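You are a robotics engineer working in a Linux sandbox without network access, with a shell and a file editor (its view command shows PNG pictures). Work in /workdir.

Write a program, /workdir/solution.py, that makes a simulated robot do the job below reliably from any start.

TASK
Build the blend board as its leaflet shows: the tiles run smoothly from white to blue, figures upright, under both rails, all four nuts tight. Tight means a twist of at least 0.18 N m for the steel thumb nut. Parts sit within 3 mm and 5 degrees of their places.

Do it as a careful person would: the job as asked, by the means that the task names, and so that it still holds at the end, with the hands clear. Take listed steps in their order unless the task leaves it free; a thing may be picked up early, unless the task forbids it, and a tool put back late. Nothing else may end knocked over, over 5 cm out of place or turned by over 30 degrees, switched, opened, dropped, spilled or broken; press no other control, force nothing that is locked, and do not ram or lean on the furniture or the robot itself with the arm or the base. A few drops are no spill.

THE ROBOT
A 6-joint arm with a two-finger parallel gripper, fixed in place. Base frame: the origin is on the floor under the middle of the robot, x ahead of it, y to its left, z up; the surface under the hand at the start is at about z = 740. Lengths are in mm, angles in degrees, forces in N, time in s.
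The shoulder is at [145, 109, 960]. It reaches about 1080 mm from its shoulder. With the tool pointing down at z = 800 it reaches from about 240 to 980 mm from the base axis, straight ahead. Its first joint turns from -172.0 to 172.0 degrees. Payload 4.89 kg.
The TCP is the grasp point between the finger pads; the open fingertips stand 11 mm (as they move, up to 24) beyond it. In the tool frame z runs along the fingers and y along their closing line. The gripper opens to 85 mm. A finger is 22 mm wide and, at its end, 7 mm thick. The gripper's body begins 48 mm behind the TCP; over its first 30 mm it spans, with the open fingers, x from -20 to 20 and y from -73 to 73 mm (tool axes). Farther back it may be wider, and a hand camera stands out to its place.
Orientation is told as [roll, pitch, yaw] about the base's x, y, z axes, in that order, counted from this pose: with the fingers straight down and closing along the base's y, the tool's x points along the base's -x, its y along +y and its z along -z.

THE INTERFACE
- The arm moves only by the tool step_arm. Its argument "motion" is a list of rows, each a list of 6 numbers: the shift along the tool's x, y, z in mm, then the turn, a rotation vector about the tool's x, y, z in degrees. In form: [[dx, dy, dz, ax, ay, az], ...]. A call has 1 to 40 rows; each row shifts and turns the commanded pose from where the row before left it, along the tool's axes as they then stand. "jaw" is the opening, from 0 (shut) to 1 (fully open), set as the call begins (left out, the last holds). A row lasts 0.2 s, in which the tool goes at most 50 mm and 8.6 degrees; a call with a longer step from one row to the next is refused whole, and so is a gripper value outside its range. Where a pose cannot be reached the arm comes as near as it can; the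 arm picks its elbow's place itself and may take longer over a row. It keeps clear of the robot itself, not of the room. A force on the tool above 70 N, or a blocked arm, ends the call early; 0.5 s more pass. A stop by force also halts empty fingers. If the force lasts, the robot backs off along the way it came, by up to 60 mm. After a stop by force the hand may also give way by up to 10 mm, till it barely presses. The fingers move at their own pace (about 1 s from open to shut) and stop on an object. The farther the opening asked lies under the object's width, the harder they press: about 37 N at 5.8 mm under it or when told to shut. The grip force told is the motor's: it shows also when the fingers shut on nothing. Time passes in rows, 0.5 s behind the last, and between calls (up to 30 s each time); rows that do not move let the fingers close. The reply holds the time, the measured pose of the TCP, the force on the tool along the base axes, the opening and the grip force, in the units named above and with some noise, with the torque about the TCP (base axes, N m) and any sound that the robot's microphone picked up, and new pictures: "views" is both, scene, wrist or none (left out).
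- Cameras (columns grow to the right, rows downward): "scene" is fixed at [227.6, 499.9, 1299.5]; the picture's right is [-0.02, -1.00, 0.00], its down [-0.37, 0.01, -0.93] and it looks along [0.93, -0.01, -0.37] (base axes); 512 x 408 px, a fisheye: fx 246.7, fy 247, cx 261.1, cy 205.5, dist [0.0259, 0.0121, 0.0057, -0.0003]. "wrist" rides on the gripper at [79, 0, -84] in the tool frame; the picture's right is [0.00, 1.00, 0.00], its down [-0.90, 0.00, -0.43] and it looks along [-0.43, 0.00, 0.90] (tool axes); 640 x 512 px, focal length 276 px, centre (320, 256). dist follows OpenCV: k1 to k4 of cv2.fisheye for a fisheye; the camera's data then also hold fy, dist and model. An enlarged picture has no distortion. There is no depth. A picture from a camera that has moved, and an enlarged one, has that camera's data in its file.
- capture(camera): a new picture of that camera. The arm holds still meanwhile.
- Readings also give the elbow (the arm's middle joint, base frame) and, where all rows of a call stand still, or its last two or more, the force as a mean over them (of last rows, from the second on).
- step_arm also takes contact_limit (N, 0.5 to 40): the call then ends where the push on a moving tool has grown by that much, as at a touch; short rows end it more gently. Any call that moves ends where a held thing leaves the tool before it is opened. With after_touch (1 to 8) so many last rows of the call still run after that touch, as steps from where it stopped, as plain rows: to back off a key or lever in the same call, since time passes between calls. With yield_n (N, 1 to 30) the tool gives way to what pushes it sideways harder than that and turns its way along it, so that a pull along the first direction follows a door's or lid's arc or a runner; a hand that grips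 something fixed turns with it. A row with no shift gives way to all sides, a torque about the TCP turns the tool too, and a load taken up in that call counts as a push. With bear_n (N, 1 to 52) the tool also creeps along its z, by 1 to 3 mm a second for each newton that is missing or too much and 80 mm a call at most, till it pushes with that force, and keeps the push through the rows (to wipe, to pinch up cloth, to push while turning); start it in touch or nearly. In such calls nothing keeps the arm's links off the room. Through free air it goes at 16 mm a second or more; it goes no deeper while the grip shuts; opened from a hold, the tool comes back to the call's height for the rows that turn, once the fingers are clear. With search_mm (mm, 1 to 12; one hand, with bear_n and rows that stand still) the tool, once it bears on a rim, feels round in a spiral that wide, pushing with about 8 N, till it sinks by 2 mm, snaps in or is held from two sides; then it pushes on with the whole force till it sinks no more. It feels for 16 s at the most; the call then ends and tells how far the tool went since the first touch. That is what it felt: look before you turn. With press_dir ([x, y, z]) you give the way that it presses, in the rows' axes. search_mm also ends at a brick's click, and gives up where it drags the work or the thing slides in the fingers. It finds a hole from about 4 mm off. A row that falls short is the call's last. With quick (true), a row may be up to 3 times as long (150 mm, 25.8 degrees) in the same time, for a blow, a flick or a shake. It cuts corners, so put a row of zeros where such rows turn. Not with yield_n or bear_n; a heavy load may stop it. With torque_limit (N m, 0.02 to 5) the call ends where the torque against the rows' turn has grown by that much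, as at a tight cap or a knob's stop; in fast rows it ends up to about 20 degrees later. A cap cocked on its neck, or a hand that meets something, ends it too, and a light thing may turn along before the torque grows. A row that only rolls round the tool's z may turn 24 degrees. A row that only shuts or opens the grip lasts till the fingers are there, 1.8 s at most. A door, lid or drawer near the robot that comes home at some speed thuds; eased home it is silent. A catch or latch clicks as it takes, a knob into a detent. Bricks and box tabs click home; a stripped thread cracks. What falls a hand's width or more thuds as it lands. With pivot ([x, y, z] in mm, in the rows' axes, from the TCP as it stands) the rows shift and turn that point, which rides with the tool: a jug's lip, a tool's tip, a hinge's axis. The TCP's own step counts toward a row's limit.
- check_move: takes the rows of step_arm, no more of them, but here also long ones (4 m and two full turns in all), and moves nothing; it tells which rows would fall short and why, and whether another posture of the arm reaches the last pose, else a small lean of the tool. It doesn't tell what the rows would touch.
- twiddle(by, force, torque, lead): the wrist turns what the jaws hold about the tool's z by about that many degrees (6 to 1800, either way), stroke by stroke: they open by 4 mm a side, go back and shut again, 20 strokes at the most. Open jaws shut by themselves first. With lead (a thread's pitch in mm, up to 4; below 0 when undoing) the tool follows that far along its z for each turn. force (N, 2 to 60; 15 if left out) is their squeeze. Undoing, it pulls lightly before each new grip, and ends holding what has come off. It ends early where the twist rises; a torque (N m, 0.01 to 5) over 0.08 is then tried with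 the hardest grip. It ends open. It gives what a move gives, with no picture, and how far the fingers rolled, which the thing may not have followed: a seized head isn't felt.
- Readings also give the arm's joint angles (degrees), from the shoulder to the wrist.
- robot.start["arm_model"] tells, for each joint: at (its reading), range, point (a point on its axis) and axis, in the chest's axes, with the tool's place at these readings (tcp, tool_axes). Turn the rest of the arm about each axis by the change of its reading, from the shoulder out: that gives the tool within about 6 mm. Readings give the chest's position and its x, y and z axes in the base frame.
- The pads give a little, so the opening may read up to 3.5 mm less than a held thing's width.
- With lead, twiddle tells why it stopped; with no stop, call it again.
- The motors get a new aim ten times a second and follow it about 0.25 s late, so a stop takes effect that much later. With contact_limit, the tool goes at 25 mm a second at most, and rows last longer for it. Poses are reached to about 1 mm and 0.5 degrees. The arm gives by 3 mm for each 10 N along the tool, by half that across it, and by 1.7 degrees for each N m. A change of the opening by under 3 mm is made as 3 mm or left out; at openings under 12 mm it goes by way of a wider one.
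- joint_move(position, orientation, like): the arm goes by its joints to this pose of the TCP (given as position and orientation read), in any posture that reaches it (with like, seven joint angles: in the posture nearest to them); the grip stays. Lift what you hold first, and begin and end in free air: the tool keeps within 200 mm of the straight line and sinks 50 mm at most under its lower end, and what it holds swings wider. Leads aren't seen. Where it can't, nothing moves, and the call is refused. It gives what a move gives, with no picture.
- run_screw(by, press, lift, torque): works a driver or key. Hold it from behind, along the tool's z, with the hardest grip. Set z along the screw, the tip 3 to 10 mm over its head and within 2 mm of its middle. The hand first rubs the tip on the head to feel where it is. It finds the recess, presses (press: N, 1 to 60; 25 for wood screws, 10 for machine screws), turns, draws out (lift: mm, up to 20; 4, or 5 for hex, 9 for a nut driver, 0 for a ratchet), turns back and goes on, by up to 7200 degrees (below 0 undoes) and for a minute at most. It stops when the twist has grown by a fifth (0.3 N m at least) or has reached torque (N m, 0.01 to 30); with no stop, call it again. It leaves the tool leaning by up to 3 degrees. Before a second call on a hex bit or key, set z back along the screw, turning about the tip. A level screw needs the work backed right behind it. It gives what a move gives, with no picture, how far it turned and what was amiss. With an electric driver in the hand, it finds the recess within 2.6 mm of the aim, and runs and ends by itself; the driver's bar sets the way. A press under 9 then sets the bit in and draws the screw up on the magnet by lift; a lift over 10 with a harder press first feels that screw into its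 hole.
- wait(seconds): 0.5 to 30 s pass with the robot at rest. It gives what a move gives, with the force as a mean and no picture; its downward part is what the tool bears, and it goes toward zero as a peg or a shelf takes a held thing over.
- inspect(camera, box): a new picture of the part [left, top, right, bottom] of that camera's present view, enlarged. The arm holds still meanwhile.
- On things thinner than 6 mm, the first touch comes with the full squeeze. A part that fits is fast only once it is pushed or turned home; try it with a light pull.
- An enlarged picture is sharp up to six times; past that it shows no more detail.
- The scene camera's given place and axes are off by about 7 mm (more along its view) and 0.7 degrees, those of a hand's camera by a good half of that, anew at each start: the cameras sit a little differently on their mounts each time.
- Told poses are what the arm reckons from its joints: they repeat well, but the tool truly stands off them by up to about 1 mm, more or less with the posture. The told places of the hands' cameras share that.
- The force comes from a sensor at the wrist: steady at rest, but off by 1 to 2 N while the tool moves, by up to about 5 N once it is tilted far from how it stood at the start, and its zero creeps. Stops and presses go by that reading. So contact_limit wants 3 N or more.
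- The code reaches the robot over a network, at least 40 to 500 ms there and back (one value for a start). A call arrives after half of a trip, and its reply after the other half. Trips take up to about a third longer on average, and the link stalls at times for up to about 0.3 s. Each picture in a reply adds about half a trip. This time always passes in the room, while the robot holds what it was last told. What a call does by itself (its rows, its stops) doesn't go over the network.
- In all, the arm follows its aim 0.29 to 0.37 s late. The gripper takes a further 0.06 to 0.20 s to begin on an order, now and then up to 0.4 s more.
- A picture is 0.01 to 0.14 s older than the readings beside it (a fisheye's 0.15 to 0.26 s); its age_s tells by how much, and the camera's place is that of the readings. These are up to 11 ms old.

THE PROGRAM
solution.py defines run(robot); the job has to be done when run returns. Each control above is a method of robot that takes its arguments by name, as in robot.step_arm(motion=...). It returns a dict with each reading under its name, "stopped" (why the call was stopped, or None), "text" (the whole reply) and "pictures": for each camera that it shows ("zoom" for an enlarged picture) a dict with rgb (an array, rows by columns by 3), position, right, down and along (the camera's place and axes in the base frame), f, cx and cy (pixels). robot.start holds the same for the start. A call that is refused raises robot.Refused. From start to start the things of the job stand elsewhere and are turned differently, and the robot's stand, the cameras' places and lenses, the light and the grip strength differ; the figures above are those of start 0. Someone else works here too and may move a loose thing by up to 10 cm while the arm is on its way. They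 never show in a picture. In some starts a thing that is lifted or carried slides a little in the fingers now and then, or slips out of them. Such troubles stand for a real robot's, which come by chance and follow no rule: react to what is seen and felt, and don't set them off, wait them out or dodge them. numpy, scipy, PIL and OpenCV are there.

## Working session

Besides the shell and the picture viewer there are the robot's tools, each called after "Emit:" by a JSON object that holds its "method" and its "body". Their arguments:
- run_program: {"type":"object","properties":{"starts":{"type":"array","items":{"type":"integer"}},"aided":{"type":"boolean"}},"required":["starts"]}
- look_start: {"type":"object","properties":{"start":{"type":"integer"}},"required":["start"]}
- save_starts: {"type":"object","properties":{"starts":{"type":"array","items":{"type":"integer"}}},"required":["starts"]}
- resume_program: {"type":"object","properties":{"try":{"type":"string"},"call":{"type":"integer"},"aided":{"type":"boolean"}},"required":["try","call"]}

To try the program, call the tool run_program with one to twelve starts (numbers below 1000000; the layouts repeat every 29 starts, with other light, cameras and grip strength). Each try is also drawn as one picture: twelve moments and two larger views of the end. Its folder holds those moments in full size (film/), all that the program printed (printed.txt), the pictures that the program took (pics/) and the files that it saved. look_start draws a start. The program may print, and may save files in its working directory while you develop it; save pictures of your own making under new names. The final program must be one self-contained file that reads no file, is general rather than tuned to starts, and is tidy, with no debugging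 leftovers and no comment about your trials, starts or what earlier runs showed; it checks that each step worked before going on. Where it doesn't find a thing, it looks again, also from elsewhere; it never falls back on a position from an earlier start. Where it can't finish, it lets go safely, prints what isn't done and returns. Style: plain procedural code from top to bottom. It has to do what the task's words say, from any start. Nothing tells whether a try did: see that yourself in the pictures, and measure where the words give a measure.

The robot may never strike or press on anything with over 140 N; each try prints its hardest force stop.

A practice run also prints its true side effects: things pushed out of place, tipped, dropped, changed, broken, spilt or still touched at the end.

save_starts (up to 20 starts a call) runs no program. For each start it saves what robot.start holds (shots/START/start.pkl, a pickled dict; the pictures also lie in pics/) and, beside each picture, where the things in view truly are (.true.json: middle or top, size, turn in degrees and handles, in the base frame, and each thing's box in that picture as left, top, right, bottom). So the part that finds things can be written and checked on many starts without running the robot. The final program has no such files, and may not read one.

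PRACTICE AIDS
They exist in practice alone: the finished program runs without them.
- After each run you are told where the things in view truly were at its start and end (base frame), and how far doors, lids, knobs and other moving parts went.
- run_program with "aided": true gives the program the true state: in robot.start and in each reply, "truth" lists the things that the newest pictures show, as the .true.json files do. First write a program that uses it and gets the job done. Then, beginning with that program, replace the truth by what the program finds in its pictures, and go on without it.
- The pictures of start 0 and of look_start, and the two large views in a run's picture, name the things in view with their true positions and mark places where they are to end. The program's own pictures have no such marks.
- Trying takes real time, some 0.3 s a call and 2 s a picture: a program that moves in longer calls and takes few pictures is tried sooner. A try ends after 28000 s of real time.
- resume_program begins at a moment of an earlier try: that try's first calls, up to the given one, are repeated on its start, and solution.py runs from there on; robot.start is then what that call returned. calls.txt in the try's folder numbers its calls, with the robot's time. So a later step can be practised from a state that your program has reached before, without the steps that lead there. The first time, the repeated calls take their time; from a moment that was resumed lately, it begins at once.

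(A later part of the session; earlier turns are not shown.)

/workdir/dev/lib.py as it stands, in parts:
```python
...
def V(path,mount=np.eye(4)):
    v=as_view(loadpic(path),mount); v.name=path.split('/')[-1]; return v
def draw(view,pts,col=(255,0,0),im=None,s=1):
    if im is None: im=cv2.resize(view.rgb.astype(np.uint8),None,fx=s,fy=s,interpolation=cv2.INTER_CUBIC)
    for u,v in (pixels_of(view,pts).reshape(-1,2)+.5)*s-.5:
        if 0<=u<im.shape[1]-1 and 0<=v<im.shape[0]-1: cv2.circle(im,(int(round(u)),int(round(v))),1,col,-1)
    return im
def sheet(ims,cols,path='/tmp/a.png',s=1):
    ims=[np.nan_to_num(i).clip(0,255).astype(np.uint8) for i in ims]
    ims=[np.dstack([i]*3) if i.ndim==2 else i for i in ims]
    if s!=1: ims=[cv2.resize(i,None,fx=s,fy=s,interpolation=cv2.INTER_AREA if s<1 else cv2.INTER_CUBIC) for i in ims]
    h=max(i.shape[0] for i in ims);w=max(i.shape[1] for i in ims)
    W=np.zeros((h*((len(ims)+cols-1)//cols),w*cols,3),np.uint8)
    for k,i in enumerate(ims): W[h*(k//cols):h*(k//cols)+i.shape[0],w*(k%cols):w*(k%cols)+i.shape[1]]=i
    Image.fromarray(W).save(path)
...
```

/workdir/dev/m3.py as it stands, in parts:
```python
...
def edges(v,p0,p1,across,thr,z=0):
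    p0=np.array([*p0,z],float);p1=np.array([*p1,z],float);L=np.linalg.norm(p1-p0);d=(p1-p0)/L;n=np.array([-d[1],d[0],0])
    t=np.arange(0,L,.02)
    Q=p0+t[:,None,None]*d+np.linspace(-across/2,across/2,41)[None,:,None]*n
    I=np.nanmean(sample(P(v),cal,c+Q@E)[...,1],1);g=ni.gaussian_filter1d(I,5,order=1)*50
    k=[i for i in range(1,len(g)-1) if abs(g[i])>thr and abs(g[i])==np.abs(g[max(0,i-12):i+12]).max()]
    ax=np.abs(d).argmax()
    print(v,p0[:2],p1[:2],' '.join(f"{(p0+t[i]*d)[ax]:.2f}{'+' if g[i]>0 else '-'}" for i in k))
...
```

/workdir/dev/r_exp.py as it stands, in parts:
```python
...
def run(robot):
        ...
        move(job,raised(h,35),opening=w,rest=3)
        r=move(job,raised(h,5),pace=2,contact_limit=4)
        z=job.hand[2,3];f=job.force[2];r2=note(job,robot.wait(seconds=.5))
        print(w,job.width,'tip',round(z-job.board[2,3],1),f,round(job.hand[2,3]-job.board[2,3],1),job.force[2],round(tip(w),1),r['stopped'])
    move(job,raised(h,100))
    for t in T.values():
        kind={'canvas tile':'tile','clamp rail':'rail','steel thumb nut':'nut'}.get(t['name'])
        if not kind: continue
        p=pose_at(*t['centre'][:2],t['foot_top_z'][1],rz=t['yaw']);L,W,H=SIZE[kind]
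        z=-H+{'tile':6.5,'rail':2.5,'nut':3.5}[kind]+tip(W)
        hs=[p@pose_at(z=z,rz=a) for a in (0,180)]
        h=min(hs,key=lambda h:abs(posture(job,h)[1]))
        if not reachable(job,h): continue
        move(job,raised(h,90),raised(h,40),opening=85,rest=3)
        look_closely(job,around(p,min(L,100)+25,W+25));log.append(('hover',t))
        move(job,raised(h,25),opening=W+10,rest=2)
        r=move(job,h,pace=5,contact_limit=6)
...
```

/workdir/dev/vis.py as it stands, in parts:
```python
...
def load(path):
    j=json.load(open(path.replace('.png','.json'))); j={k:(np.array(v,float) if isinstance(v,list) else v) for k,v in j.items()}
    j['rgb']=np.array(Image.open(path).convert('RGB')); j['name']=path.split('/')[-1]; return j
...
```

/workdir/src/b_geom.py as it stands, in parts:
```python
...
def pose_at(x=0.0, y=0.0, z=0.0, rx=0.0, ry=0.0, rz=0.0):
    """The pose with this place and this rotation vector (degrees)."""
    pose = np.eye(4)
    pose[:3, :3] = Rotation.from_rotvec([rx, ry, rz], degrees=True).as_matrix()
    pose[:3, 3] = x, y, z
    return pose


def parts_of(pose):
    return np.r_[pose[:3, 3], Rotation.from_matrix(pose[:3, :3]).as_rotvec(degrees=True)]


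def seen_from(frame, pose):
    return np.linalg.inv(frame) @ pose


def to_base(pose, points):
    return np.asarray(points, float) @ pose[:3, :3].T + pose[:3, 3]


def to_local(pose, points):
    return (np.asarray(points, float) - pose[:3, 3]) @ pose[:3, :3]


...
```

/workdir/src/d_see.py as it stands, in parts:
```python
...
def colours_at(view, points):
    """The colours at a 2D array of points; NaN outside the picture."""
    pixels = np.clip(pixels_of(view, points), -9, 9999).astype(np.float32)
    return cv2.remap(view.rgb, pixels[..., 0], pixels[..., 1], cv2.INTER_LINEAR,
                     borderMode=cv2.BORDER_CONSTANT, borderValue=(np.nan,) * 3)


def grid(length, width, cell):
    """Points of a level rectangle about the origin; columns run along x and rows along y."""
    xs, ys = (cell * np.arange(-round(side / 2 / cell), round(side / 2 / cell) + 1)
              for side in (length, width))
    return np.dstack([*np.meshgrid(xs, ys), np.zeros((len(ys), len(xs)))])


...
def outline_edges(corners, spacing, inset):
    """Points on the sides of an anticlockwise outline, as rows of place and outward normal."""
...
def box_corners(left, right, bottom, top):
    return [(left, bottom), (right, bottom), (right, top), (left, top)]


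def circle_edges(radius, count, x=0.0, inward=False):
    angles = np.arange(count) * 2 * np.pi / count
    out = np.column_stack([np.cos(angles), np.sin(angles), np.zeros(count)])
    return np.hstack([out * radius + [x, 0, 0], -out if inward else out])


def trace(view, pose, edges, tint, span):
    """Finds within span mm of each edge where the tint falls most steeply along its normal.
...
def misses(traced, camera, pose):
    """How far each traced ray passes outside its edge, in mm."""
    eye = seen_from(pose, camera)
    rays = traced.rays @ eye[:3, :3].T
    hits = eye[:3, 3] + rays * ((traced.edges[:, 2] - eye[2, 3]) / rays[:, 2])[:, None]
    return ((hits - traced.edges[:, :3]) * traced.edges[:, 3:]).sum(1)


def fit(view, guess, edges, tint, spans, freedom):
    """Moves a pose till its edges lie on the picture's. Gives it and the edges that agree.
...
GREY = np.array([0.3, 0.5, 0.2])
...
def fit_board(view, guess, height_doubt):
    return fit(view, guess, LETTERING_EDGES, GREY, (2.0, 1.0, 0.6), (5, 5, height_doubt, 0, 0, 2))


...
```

View /tmp/a.png

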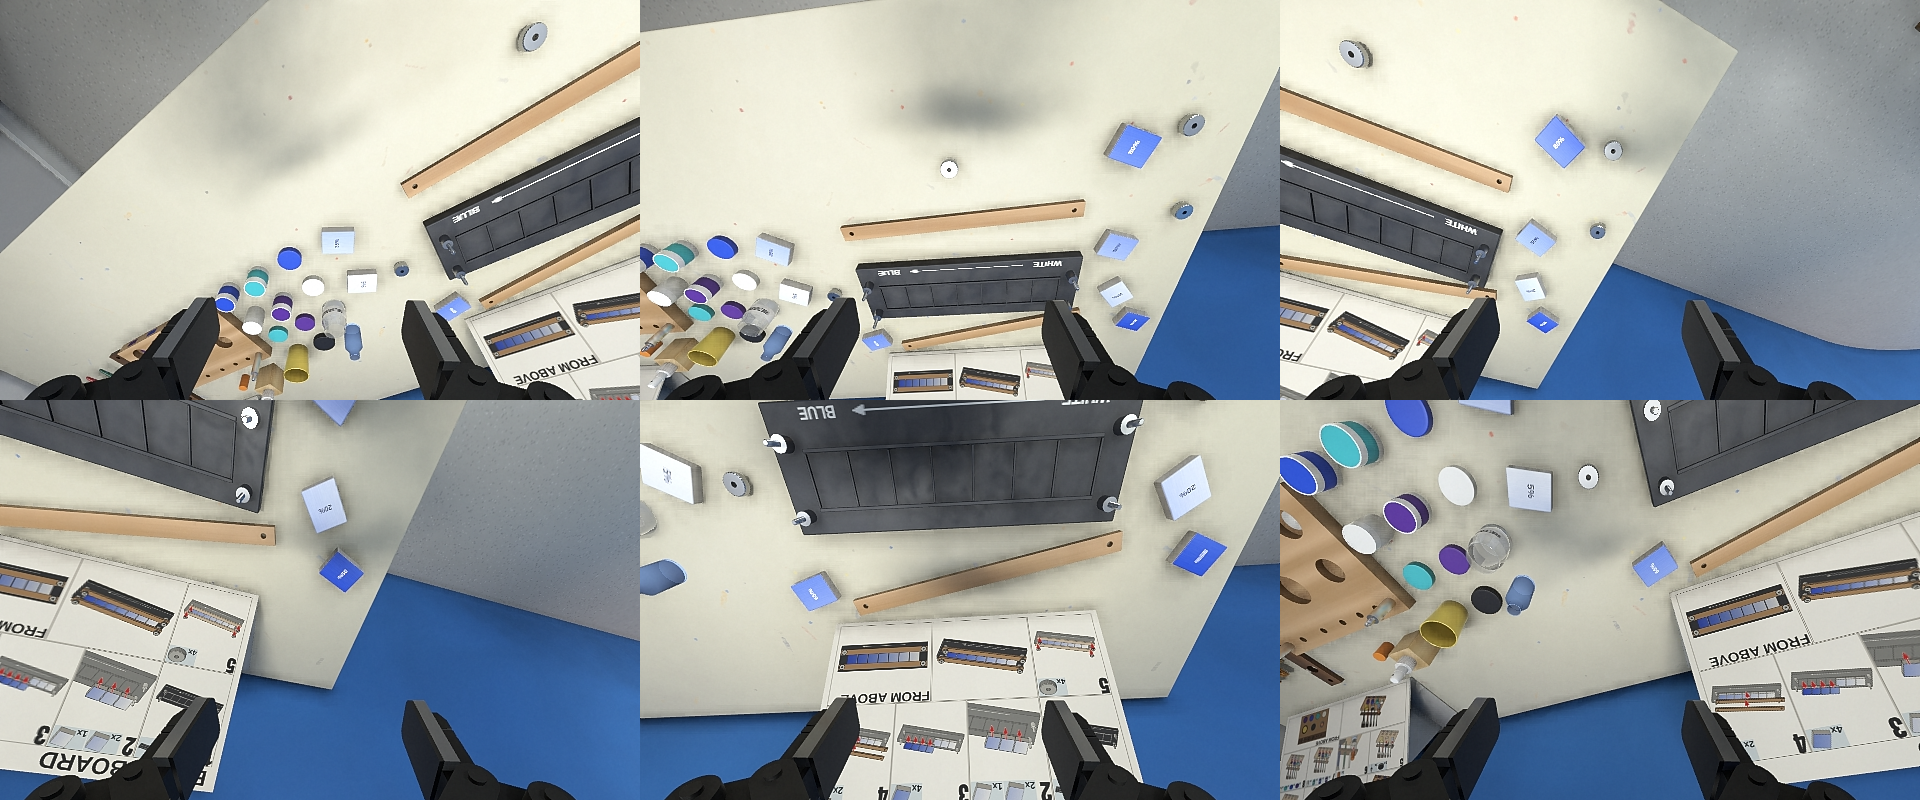

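View /tmp/b.png

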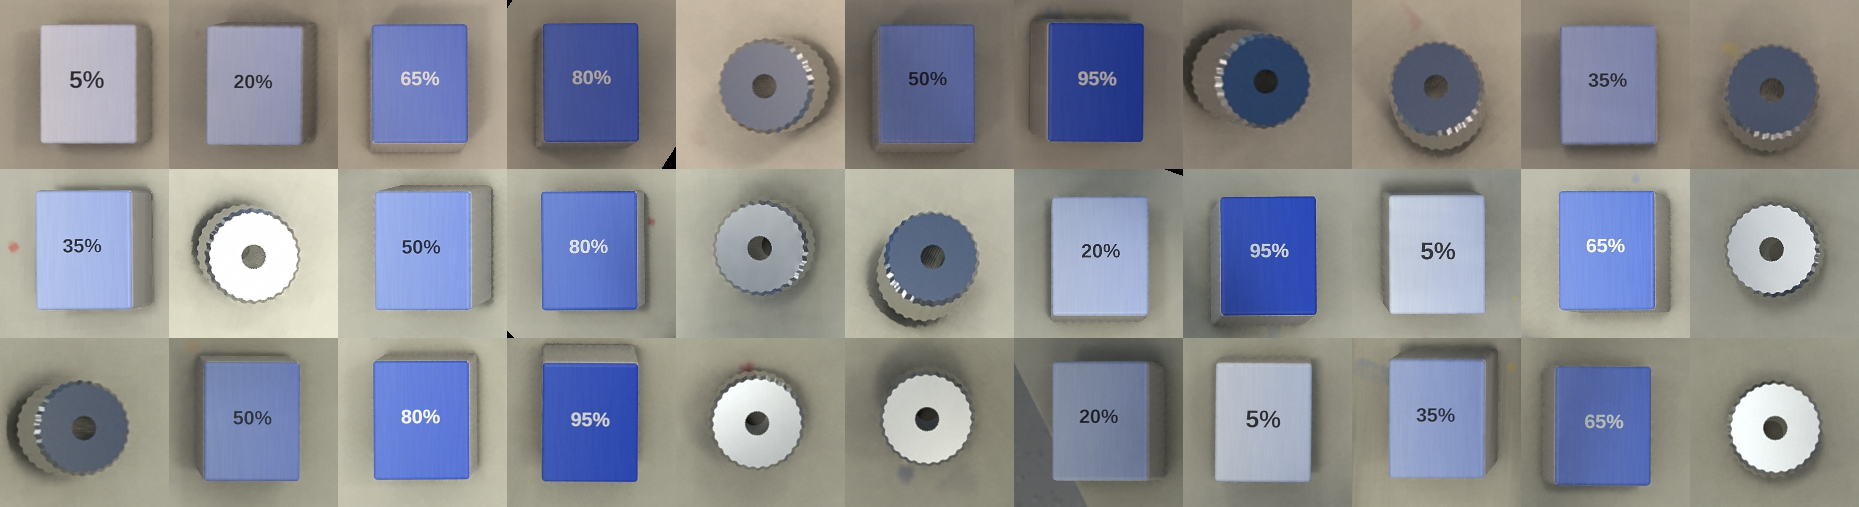

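Emit:
{"method": "run_program", "body": {"starts": [3,7], "aided": true}}

```text
start 3: the program ran to its end; ended at 271 s after 143 calls; force stops 0; side effects: none; picture: runs/007_start3/film.png
truly, at the start (base frame, mm): blend board middle [771.0, -53.0, 772.0], turned -91.0 degrees; canvas tile middle [741.0, -355.0, 749.0], turned -59.0 degrees; canvas tile middle [737.0, 276.0, 749.0], turned 82.0 degrees; canvas tile middle [573.0, -384.0, 749.0], turned -172.0 degrees; canvas tile middle [840.0, 270.0, 749.0], turned 69.0 degrees; canvas tile middle [550.0, -230.0, 749.0], turned 6.0 degrees; canvas tile middle [549.0, 63.0, 749.0], turned -83.0 degrees; canvas tile middle [812.0, 350.0, 749.0], turned 58.0 degrees; clamp rail middle [899.0, -28.0, 745.0], turned 96.0 degrees; clamp rail middle [650.0, 50.0, 745.0], turned 88.0 degrees; steel thumb nut middle [523.0, 187.0, 747.0], turned -4.0 degrees; steel thumb nut middle [507.0, -36.0, 747.0], turned -98.0 degrees; steel thumb nut middle [569.0, -81.0, 747.0], turned -108.0 degrees; steel thumb nut middle [830.0, -312.0, 747.0], turned -70.0 degrees; blue pot lid middle [655.0, -436.0, 746.0], turned -90.0 degrees; teal paint pot middle [655.0, -508.0, 762.0], turned -90.0 degrees
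truly, at the end (base frame, mm): blend board middle [771.0, -53.0, 772.0], turned -91.0 degrees; canvas tile middle [742.0, -355.0, 749.0], turned -59.0 degrees; canvas tile middle [736.0, 276.0, 749.0], turned 82.0 degrees; canvas tile middle [573.0, -383.0, 749.0], turned -172.0 degrees; canvas tile middle [550.0, -230.0, 749.0], turned 6.0 degrees; canvas tile middle [549.0, 63.0, 749.0], turned -83.0 degrees; canvas tile middle [812.0, 350.0, 749.0], turned 58.0 degrees; clamp rail middle [898.0, -28.0, 745.0], turned 96.0 degrees; clamp rail middle [650.0, 50.0, 745.0], turned 88.0 degrees; steel thumb nut middle [523.0, 187.0, 747.0], turned -4.0 degrees; steel thumb nut middle [506.0, -36.0, 747.0], turned -98.0 degrees; steel thumb nut middle [569.0, -81.0, 747.0], turned -108.0 degrees; steel thumb nut middle [831.0, -312.0, 747.0], turned -70.0 degrees; blend board leaflet middle [1069.0, -11.0, 873.0], turned -92.0 degrees; small mist bottle middle [883.0, -436.0, 777.0], turned -90.0 degrees; small retarder jar middle [807.0, -436.0, 771.0], turned -90.0 degrees
85 85.1 tip 10.1 1.4 10.2 1.5 10.9 stopped in row 16: the force on the tool changed by as much as was asked; the commanded pose now lies on the row's line, as far along as the tool got
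64 64.3 tip 17.2 1.7 17.3 1.4 18.2 stopped in row 13: the force on the tool changed by as much as was asked; the commanded pose now lies on the row's line, as far along as the tool got
34 34.4 tip 22.3 1.0 22.3 0.9 23.7 stopped in row 9: the force on the tool changed by as much as was asked; the commanded pose now lies on the row's line, as far along as the tool got
10 10.4 tip 23.6 1.3 23.6 0.6 25.0 stopped in row 10: the force on the tool changed by as much as was asked; the commanded pose now lies on the row's line, as far along as the tool got
tile 54.1 38.7 [0.2 0.4 0.6]
tile 54.1 39.4 [-0.1 -0.2  3.4]
tile 54.1 38.7 [0.2 0.2 0.6]
tile 46.4 0.0 [-0.6  0.4  1.2]
tile 54.1 39.0 [-0.3  0.3  3.4]
tile 54.1 39.5 [-0.2 -0.5  0.6]
tile 54.1 39.0 [0.2 0.1 0.5]
rail 25.9 38.8 [0.1 0.1 0.3]
rail 25.9 39.0 [-1.1  0.3  3.3]
nut 25.9 39.4 [-0.3 -0.7  0.5]
nut 25.9 38.8 [-0.6 -0.5  1.2]
nut 25.9 39.4 [-0.5 -0.5  0.4]
nut 25.9 39.3 [-0.5 -0.1  0.3]

start 7: the program ran to its end; ended at 241 s after 127 calls; force stops 0; side effects: none; picture: runs/007_start7/film.png
truly, at the start (base frame, mm): blend board middle [818.0, -115.0, 772.0], turned -95.0 degrees; canvas tile middle [577.0, -169.0, 749.0], turned 138.0 degrees; canvas tile middle [759.0, 203.0, 749.0], turned 35.0 degrees; canvas tile middle [625.0, -357.0, 749.0], turned 88.0 degrees; canvas tile middle [862.0, 213.0, 749.0], turned -93.0 degrees; canvas tile middle [812.0, -412.0, 749.0], turned 121.0 degrees; canvas tile middle [960.0, 210.0, 749.0], turned -51.0 degrees; canvas tile middle [569.0, 82.0, 749.0], turned 60.0 degrees; clamp rail middle [940.0, -111.0, 745.0], turned -93.0 degrees; clamp rail middle [697.0, -205.0, 745.0], turned -91.0 degrees; steel thumb nut middle [630.0,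 13.0, 747.0], turned -80.0 degrees; steel thumb nut middle [894.0, 143.0, 747.0], turned 63.0 degrees; steel thumb nut middle [547.0, -273.0, 747.0], turned -43.0 degrees; steel thumb nut middle [907.0, -358.0, 747.0], turned 163.0 degrees
truly, at the end (base frame, mm): blend board middle [818.0, -115.0, 772.0], turned -95.0 degrees; canvas tile middle [508.0, -142.0, 749.0], turned 127.0 degrees; canvas tile middle [758.0, 204.0, 749.0], turned 35.0 degrees; canvas tile middle [625.0, -357.0, 749.0], turned 88.0 degrees; canvas tile middle [862.0, 213.0, 749.0], turned -93.0 degrees; canvas tile middle [812.0, -412.0, 749.0], turned 121.0 degrees; canvas tile middle [960.0, 210.0, 749.0], turned -51.0 degrees; canvas tile middle [569.0, 82.0, 749.0], turned 60.0 degrees; clamp rail middle [940.0, -111.0, 745.0], turned -93.0 degrees; clamp rail middle [697.0, -205.0, 745.0], turned -91.0 degrees; steel thumb nut middle [894.0, 143.0, 747.0], turned 63.0 degrees; steel thumb nut middle [547.0, -273.0, 747.0], turned -43.0 degrees; blue pot lid middle [705.0, -536.0, 746.0], turned -90.0 degrees
85 85.2 tip 10.0 1.5 10.1 1.3 10.9 stopped in row 17: the force on the tool changed by as much as was asked; the commanded pose now lies on the row's line, as far along as the tool got
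64 64.4 tip 16.9 1.1 16.9 0.7 18.2 stopped in row 12: the force on the tool changed by as much as was asked; the commanded pose now lies on the row's line, as far along as the tool got
34 34.4 tip 22.4 1.1 22.4 0.6 23.7 stopped in row 10: the force on the tool changed by as much as was asked; the commanded pose now lies on the row's line, as far along as the tool got
10 10.4 tip 23.5 0.4 23.5 0.5 25.0 stopped in row 9: the force on the tool changed by as much as was asked; the commanded pose now lies on the row's line, as far along as the tool got
tile 54.0 23.7 [-0.5 -0.3  0.4]
tile 54.0 23.3 [0.  0.4 0.4]
tile 54.0 24.0 [0.1 0.1 0.5]
tile 54.0 23.2 [-0.2 -0.1  0.6]
tile 54.0 23.0 [-0.2  0.   0.8]
tile 54.0 23.3 [0.  0.4 0.8]
rail 26.0 23.4 [-0.4 -0.5  0.5]
rail 26.0 23.2 [-0.1 -0.1  0.4]
nut 26.0 23.5 [ 0.  -0.1  0.5]
nut 26.0 24.0 [-0.2 -0.5  0.7]
nut 26.0 23.7 [ 0.1 -0.5  0.1]
```

```bash
cd /workdir; cat > dev/t3.py <<'EOF'
exec(open('dev/lib.py').read())
import pickle
ims=[];zs=[]
for s in (3,7):
    d=pickle.load(open(f'runs/007_start{s}/data.pkl','rb'))
    fs=sorted(glob.glob(f'runs/007_start{s}/pics/*.png'))[-len(d['log']):]
    for f,l in zip(fs,d['log']):
        v=V(f,d['mount']); ims.append(v.rgb)
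print(len(ims))
sheet([ims[i] for i in (0,1,3,5,9,13,14,15,17,18,19,21,23,25,26,28,30,32,40,44)],5,s=.6)
EOF
python3 dev/t3.py
```

```text
50
```

View /tmp/a.png

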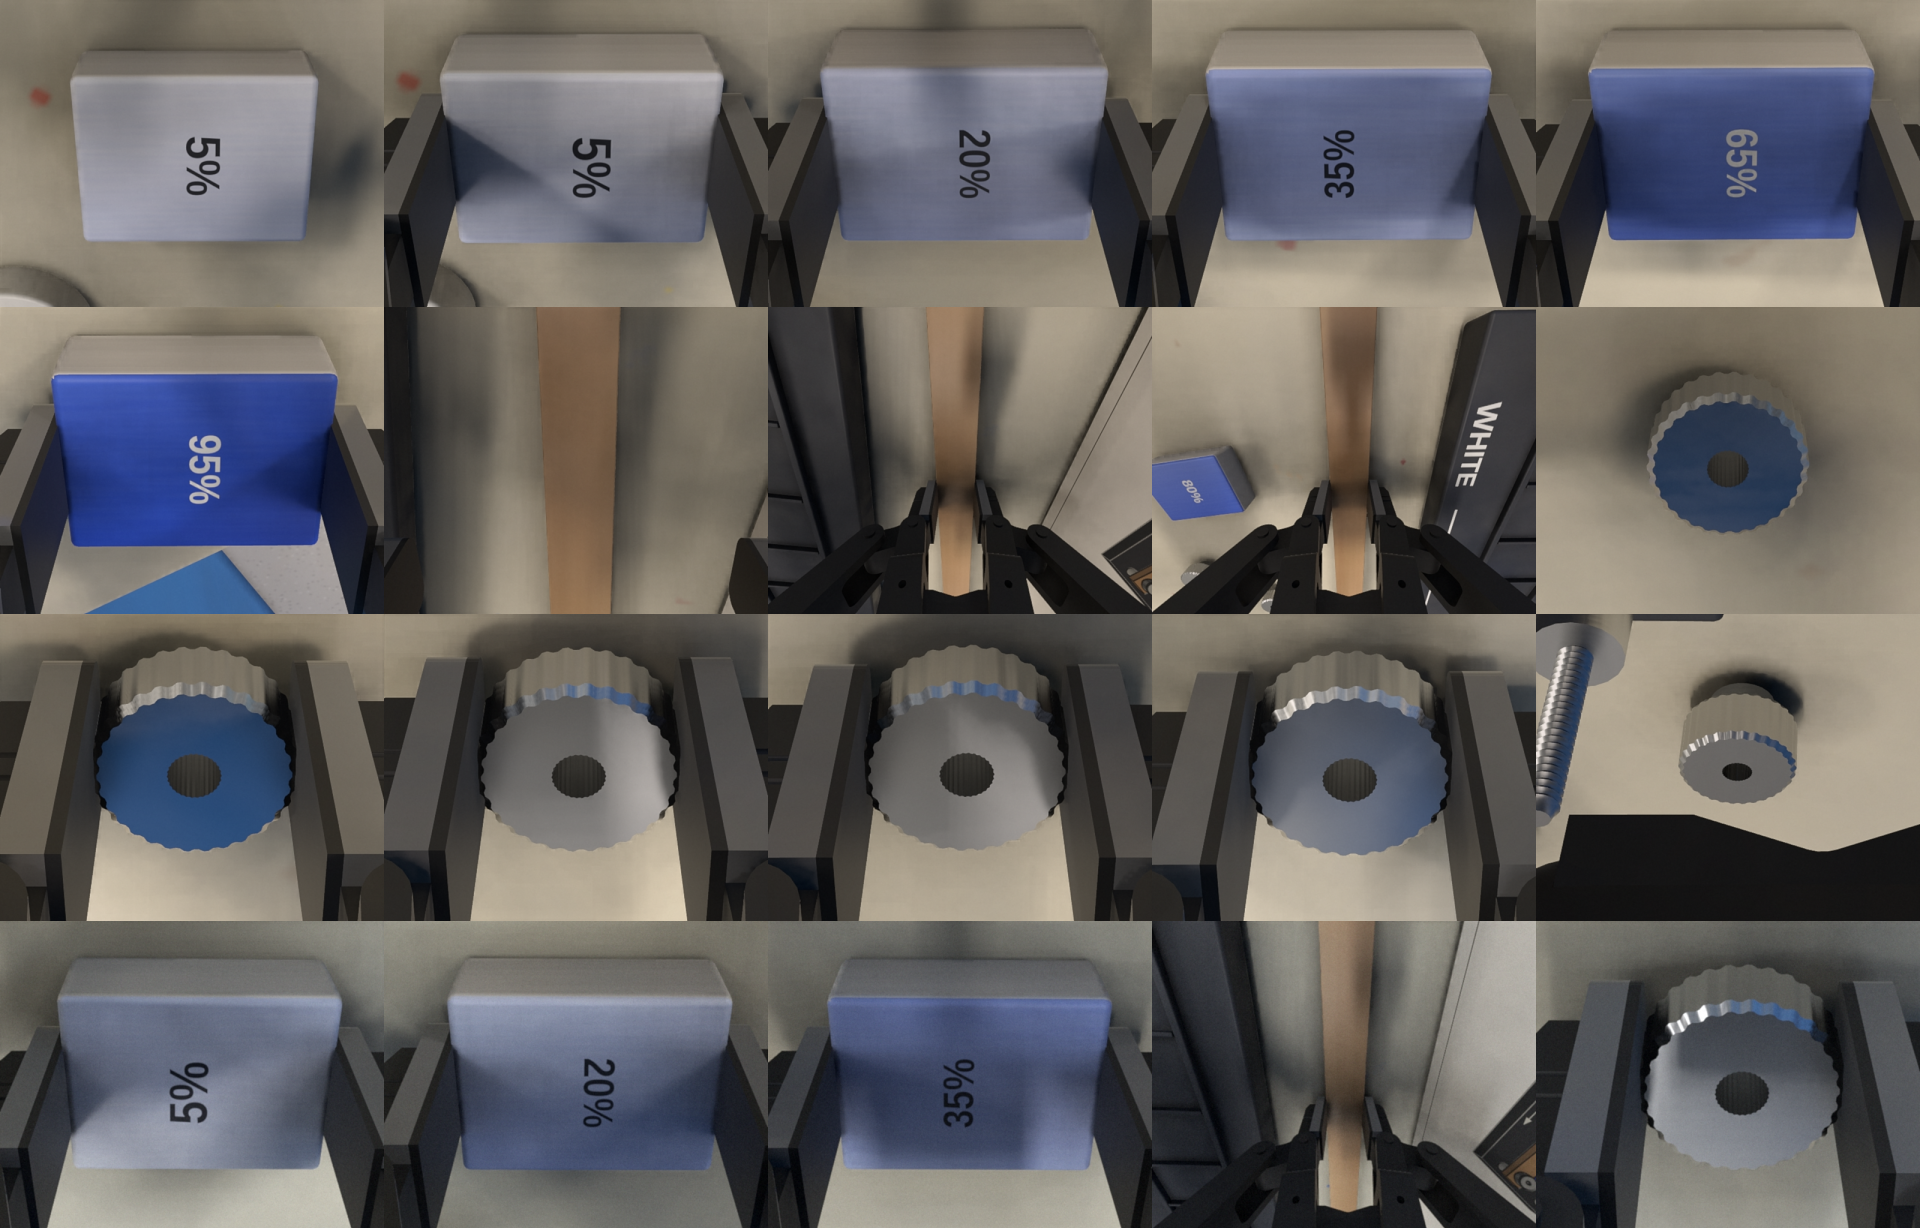

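```bash
cd /workdir; cat > dev/t4.py <<'EOF'
exec(open('dev/lib.py').read())
import pickle
E=outline_edges(box_corners(-21.7,21.7,-26.7,26.7),1.0,3);BL=np.array([-.6,0,1.])
items=[]
for r in ('006_start0','006_start1','006_start14','007_start3','007_start7'):
    d=pickle.load(open(f'runs/{r}/data.pkl','rb'))
    fs=sorted(glob.glob(f'runs/{r}/pics/*.png'))[-len(d['log']):]
    order=[t['centre'] for t in json.load(open(f'shots/{r.split("start")[1]}/pics/000_scene.true.json'))['things'] if t['name']=='canvas tile']
    for f,l in zip(fs,d['log']):
        if l[0] in('wide','side'):continue
        v=V(f,d['mount']);t=l[1];p=pose_at(*t['centre'][:2],t['foot_top_z'][1],rz=t['yaw'])
        if 'tile' in t['name']:
            q,a=fit(v,p,E,BL,(2.5,1.2,.8),(5,5,0,0,0,5));tr=trace(v,q,E,BL,.8);m=misses(tr,v.camera,q)
            eye=to_local(q,v.camera[:3,3])
            side=[(np.degrees(np.arctan2((eye-tr.edges[k,:3].mean(0))@n,eye[2])),np.median(m[k])) for n in ([1,0,0],[-1,0,0],[0,1,0],[0,-1,0]) for k in [tr.edges[:,3:]@n>.9] if k.any()]
            if len(a)<100 or t['centre'] not in order: continue
            items.append((order.index(t['centre']),l[0],v,q))
            if l[0]!='zoom' or r.endswith('t0'):print(r,l[0],items[-1][0],len(a),' '.join(f'{x:4.0f}:{y:5.2f}' for x,y in sorted(side)))
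        elif 'nut' in t['name']:
            H=circle_edges(3.3,40,inward=True);q,a=fit(v,p,H,np.array([0,0,1.]),(2,.8,.5),(5,5,0,0,0,0));m=misses(trace(v,q,H,np.array([0,0,1.]),.5),v.camera,q)
            m2=misses(trace(v,q,circle_edges(12,90),None,1.2),v.camera,q)
            if l[0]=='held' or r.endswith('t0'):print(r,l[0],'nut',len(a),round(np.median(m),3),m.std().round(3),np.percentile(m2,[10,25,50,75,90]))
acc={}
for k,kind,v,q in items:
    if kind!='zoom':continue
    I=colours_at(v,to_base(q@pose_at(y=2),grid(24,10,.06)))[...,0];I=np.abs(I-np.median(I));I/=np.percentile(I,95)
    M=np.clip(I-.25,0,.6);cy,cx=ndimage.center_of_mass(M);acc.setdefault(k,[]).append((I,cx,cy))
out=[]
for k in range(7):
    c=np.array([a[1:] for a in acc[k]]);print(k,((c-c.mean(0))*.06).ravel())
    out.append(np.mean([ndimage.shift(I,(c[:,1].mean()-cy,c[:,0].mean()-cx),order=1) for I,cx,cy in acc[k]],0))
    ys,xs=np.nonzero(out[-1]>.5);print('   ',(np.array([xs.min(),xs.max()])-200)*.06,(np.array([ys.min(),ys.max()])-83)*.06+2)
np.save('/tmp/figs.npy',out);sheet([o[::-1]*230 for o in out],4)
EOF
python3 dev/t4.py
```

```text
006_start0 zoom 0 168  -28:-0.06   -5: 0.04   -2: 0.04   23:-0.24
006_start0 zoom 1 168  -26:-0.10  -14: 0.07    6: 0.06   21:-0.16
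006_start0 zoom 4 159  -21: 0.03   -9:-0.23    3:-0.04   14: 0.03
006_start0 zoom 5 157  -19: 0.04  -18:-0.37   11: 0.10   12:-0.04
006_start0 zoom nut 40 0.034 0.016 [-0.26 -0.05  0.28  0.63  0.85]
006_start0 zoom 3 168  -21: 0.04  -17:-0.21   11:-0.07   14: 0.04
006_start0 zoom 6 157  -32:-0.25  -14:-0.01    6:-0.01   27:-0.04
006_start0 zoom nut 40 0.063 0.028 [-0.33 -0.29 -0.16 -0.01  0.67]
006_start0 zoom nut 40 0.032 0.07 [-0.3  -0.23 -0.    0.63  1.12]
006_start0 zoom 2 168  -10: 0.04   -9:-0.20    2: 0.04    3:-0.06
006_start0 zoom nut 40 0.033 0.052 [-0.32 -0.19 -0.04  0.55  1.02]
007_start3 hover 0 166  -37:-0.32  -12:-0.02  -11:-0.01   22:-0.05
007_start3 held 0 126  -47:-0.11  -16:-0.23  -16:-0.03   31:-0.07
007_start3 hover 1 121  -36:-0.49  -13:-0.10  -10:-0.09   22:-0.02
007_start3 hover 2 121  -35:-0.03  -11:-0.03  -11:-0.02   21:-0.47
007_start3 hover 4 148  -37:-0.34  -12:-0.03  -11:-0.03   23:-0.03
007_start3 hover 5 146  -37:-0.15  -12:-0.10  -11:-0.06   23:-0.07
007_start3 held 5 121  -46:-0.15  -17:-0.02  -16:-0.36   30:-0.22
007_start3 hover 6 120  -36:-0.63  -12:-0.07  -11:-0.07   22:-0.02
007_start3 held nut 40 0.012 0.012 [-0.3  -0.28 -0.22 -0.    0.04]
007_start3 held nut 40 0.009 0.013 [-0.26 -0.24 -0.19  0.04  0.09]
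007_start3 held nut 40 0.013 0.013 [-0.25 -0.23 -0.2   0.05  0.15]
007_start3 held nut 40 -0.006 0.014 [-0.24 -0.21 -0.16  0.08  0.12]
007_start7 hover 0 167  -36:-0.08  -12: 0.02  -10:-0.01   22:-0.24
007_start7 held 0 111  -46:-0.15  -18:-0.07  -14:-0.13   30:-0.17
007_start7 hover 1 168  -36:-0.05  -12:-0.03  -11:-0.03   22:-0.31
007_start7 hover 2 164  -36:-0.06  -11:-0.02  -11:-0.03   22:-0.29
007_start7 held 2 122  -46:-0.28  -17:-0.27  -14:-0.14   30:-0.06
007_start7 hover 3 138  -36:-0.03  -11:-0.05  -11:-0.05   22:-0.37
007_start7 hover 4 161  -37:-0.07  -13:-0.05  -10:-0.06   23:-0.34
007_start7 hover 6 141  -37:-0.03  -12:-0.00  -11: 0.01   23:-0.34
007_start7 held nut 40 0.02 0.012 [-0.28 -0.24 -0.21  0.02  0.06]
007_start7 held nut 40 0.025 0.014 [-0.28 -0.23 -0.16  0.02  0.07]
007_start7 held nut 40 0.016 0.012 [-0.28 -0.25 -0.19  0.04  0.09]
0 [-0.6   0.28  0.5  -0.11  0.11 -0.17]
    [-7.68  7.38] [-2.08  5.54]
1 [-0.27 -0.38  0.6   0.32 -0.33  0.06]
    [-8.82  8.04] [-0.88  5.12]
2 [ 0.49  0.31 -0.46  0.03 -0.03 -0.34]
    [-9.    7.92] [-1.18  4.82]
3 [ 0.32  0.66 -0.82 -0.37  0.5  -0.28]
    [-8.46  8.4 ] [-1.12  4.88]
4 [ 0.02  0.27 -0.84  0.08  0.82 -0.35]
    [-8.52  8.58] [-0.82  5.36]
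5 [ 0.59  0.5  -0.46 -0.11 -0.13 -0.4 ]
    [-8.82  8.28] [-1.24  4.94]
6 [ 0.3  -0.16  0.11  0.96 -0.42 -0.8 ]
    [-8.1   9.06] [-1.3   4.94]
```

```bash
cd /workdir; cat > dev/t5.py <<'EOF'
exec(open('dev/lib.py').read())
import pickle
E=outline_edges(box_corners(-21.6,21.6,-26.7,26.7),1.0,3)-[0,0,.4,0,0,0];BL=np.array([-.6,0,1.])
F=np.load('/tmp/figs.npy').astype(np.float32)[:,10:-10,30:-30]
rows=[]
for r in ('006_start0','006_start1','006_start14','007_start3','007_start7'):
    d=pickle.load(open(f'runs/{r}/data.pkl','rb'))
    al=sorted(glob.glob(f'runs/{r}/pics/*.png'));fs=al[-len(d['log']):]
    order=[t['centre'] for t in json.load(open(f'shots/{r.split("start")[1]}/pics/000_scene.true.json'))['things'] if t['name']=='canvas tile']
    for f,l in zip(fs,d['log']):
        if l[0] in('wide','side'):continue
        v=V(f,d['mount']);t=l[1];p=pose_at(*t['centre'][:2],t['foot_top_z'][1],rz=t['yaw'])
        if 'tile' in t['name'] and t['centre'] in order:
            q,a=fit(v,p,E,BL,(2.5,1.2,.8),(5,5,0,0,0,5));k=order.index(t['centre'])
            q2,a2=fit(v,q,E,BL,(1.2,.8),(5,5,5,0,0,5))
            I=colours_at(v,to_base(q@pose_at(y=2),grid(28,14,.06)))[...,0];I=np.abs(I-np.median(I))
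            m=cv2.matchTemplate(I,F[k],cv2.TM_CCOEFF_NORMED);_,s,_,(x,y)=cv2.minMaxLoc(m)
            eye=to_local(q,v.camera[:3,3])
            if s>.6:rows.append((k,r,l[0],len(a),round(s,2),(np.array([x,y])-(np.array(m.shape[::-1])-1)/2)*.06,-eye[:2]/eye[2],parts_of(seen_from(q,q2))[:3]))
    out=[]
    for f in al[3:12]:
        v=V(f,d['mount']);b,a=fit_board(v,d['board'],.5)
        for sx in(-1,1):
            for sy in(-1,1):
                g=b@pose_at(182*sx,36*sy,17.7);e=to_local(g,v.camera[:3,3])
                if np.hypot(*e[:2])<80:
                    q,a=fit(v,g,circle_edges(8,60),GREY,(1.5,.8),(3,3,0,0,0,0))
                    if len(a)>40:out.append(f'{sx},{sy}:{parts_of(seen_from(g,q))[:2]}')
    print(r,*out)
for r in sorted(rows,key=lambda r:r[:2]):
    if r[0] in (0,2,4,6): print(*r)
EOF
python3 dev/t5.py
```

```text
006_start0 -1,-1:[0.3  0.04] -1,1:[0.25 0.03] 1,-1:[-0.07 -0.22] 1,1:[ 0.1  -0.38]
006_start1 -1,-1:[ 0.34 -0.12] -1,1:[ 0.23 -0.37] 1,-1:[ 0.05 -0.09] 1,1:[ 0.12 -0.18]
006_start14 -1,-1:[0.06 0.02] -1,1:[0.19 0.16] 1,-1:[-0.09 -0.06] 1,1:[ 0.09 -0.22]
007_start3 -1,-1:[ 0.48 -0.19] -1,1:[ 0.35 -0.75] 1,-1:[0.09 0.19] 1,1:[0.27 0.39]
007_start7 -1,-1:[0.5  0.04] -1,1:[ 0.46 -0.51] 1,-1:[-0.16  0.1 ] 1,1:[-0.09 -0.42]
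0 006_start0 zoom 168 0.99 [-0.3   0.24] [-0.47  0.03] [ 0.09 -0.01  0.19]
0 006_start1 zoom 168 0.99 [ 0.48 -0.06] [ 0.25 -0.2 ] [-0.03  0.03  0.14]
0 006_start14 zoom 168 1.0 [ 0.12 -0.06] [-0.02 -0.24] [0.02 0.2  0.83]
0 007_start3 hover 168 0.99 [0.72 0.24] [ 0.58 -0.  ] [-0.08 -0.    0.14]
0 007_start3 held 125 0.98 [0.9  0.24] [0.83 0.  ] [-0.31  0.01  0.4 ]
0 007_start7 hover 168 0.99 [-0.3   0.18] [-0.57 -0.02] [ 0.11 -0.02  0.2 ]
0 007_start7 held 119 0.8 [-0.48  0.18] [-0.81 -0.03] [0.04 0.   0.05]
2 006_start0 zoom 168 0.99 [0.48 0.3 ] [-0.1   0.11] [ 0.05 -0.05  0.44]
2 006_start1 zoom 168 0.99 [-0.12  0.06] [-0.64 -0.05] [0.4  0.04 0.62]
2 006_start14 zoom 168 0.99 [ 0.12 -0.18] [-0.44 -0.38] [0.39 0.34 0.89]
2 007_start3 hover 168 0.99 [0.06 0.18] [-0.55 -0.  ] [-0.15 -0.01 -0.26]
2 007_start3 held 125 0.99 [0.   0.12] [-0.82 -0.01] [-0.4  -0.03 -0.59]
2 007_start7 hover 168 0.97 [0.12 0.12] [-0.56 -0.  ] [ 0.06 -0.    0.1 ]
2 007_start7 held 137 0.97 [-0.06  0.18] [-0.82 -0.03] [-0.03 -0.   -0.05]
4 006_start0 zoom 167 0.99 [0.18 0.18] [0.11 0.32] [-0.02 -0.08  0.26]
4 006_start1 zoom 168 0.99 [-0.66  0.  ] [-0.5   0.14] [-0.06  0.02 -0.11]
4 006_start14 zoom 168 0.99 [ 0.54 -0.36] [ 0.42 -0.  ] [-0.21 -0.03  0.5 ]
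4 007_start3 hover 168 0.98 [ 0.54 -0.3 ] [ 0.58 -0.01] [ 0.06  0.   -0.11]
4 007_start3 held 115 0.98 [ 0.54 -0.24] [0.81 0.  ] [ 0.52 -0.01 -0.82]
4 007_start7 hover 166 0.98 [-0.48 -0.3 ] [-0.58 -0.03] [-0.02 -0.   -0.03]
4 007_start7 held 123 0.91 [-0.6 -0.3] [-0.81 -0.02] [-0.26 -0.02 -0.35]
6 006_start0 zoom 163 1.0 [ 0.18 -0.12] [ 0.57 -0.17] [ 0.12 -0.04 -0.22]
6 006_start1 zoom 168 0.99 [0.06 0.84] [0.35 0.37] [ 0.2   0.21 -0.57]
6 006_start14 zoom 168 1.0 [-0.42 -0.6 ] [ 0.08 -0.59] [-0.06  0.54  0.92]
6 007_start3 hover 164 0.99 [0.   0.18] [ 0.56 -0.01] [ 0.41  0.03 -0.53]
6 007_start3 held 92 0.99 [-0.06  0.06] [0.81 0.  ] [ 0.69 -0.09 -1.04]
6 007_start7 hover 167 0.99 [-0.06  0.18] [0.58 0.01] [-0.03 -0.01  0.06]
6 007_start7 held 130 0.99 [0.06 0.24] [0.82 0.02] [ 0.3   0.09 -0.38]
```

```bash
cd /workdir; cat > dev/t6.py <<'EOF'
exec(open('dev/lib.py').read())
import pickle
E=outline_edges(box_corners(-21.6,21.6,-26.7,26.7),1.0,3)-[0,0,.4,0,0,0];BL=np.array([-.6,0,1.])
ims=[]
for r,idx in (('007_start3',(1,13)),('007_start7',(1,))):
    d=pickle.load(open(f'runs/{r}/data.pkl','rb'))
    al=sorted(glob.glob(f'runs/{r}/pics/*.png'));fs=al[-len(d['log']):]
    for i in idx:
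        f,l=fs[i],d['log'][i]
        v=V(f,d['mount']);t=l[1];p=pose_at(*t['centre'][:2],t['foot_top_z'][1],rz=t['yaw'])
        q,a=fit(v,p,E,BL,(2.5,1.2,.8),(5,5,0,0,0,5));tr=trace(v,q,E,BL,1.2)
        ims.append(draw(v,to_base(v.camera,tr.rays),im=draw(v,to_base(q,E[:,:3]),(0,255,0))))
sheet(ims,3)
EOF
python3 dev/t6.py
```

```text
(no output)
```

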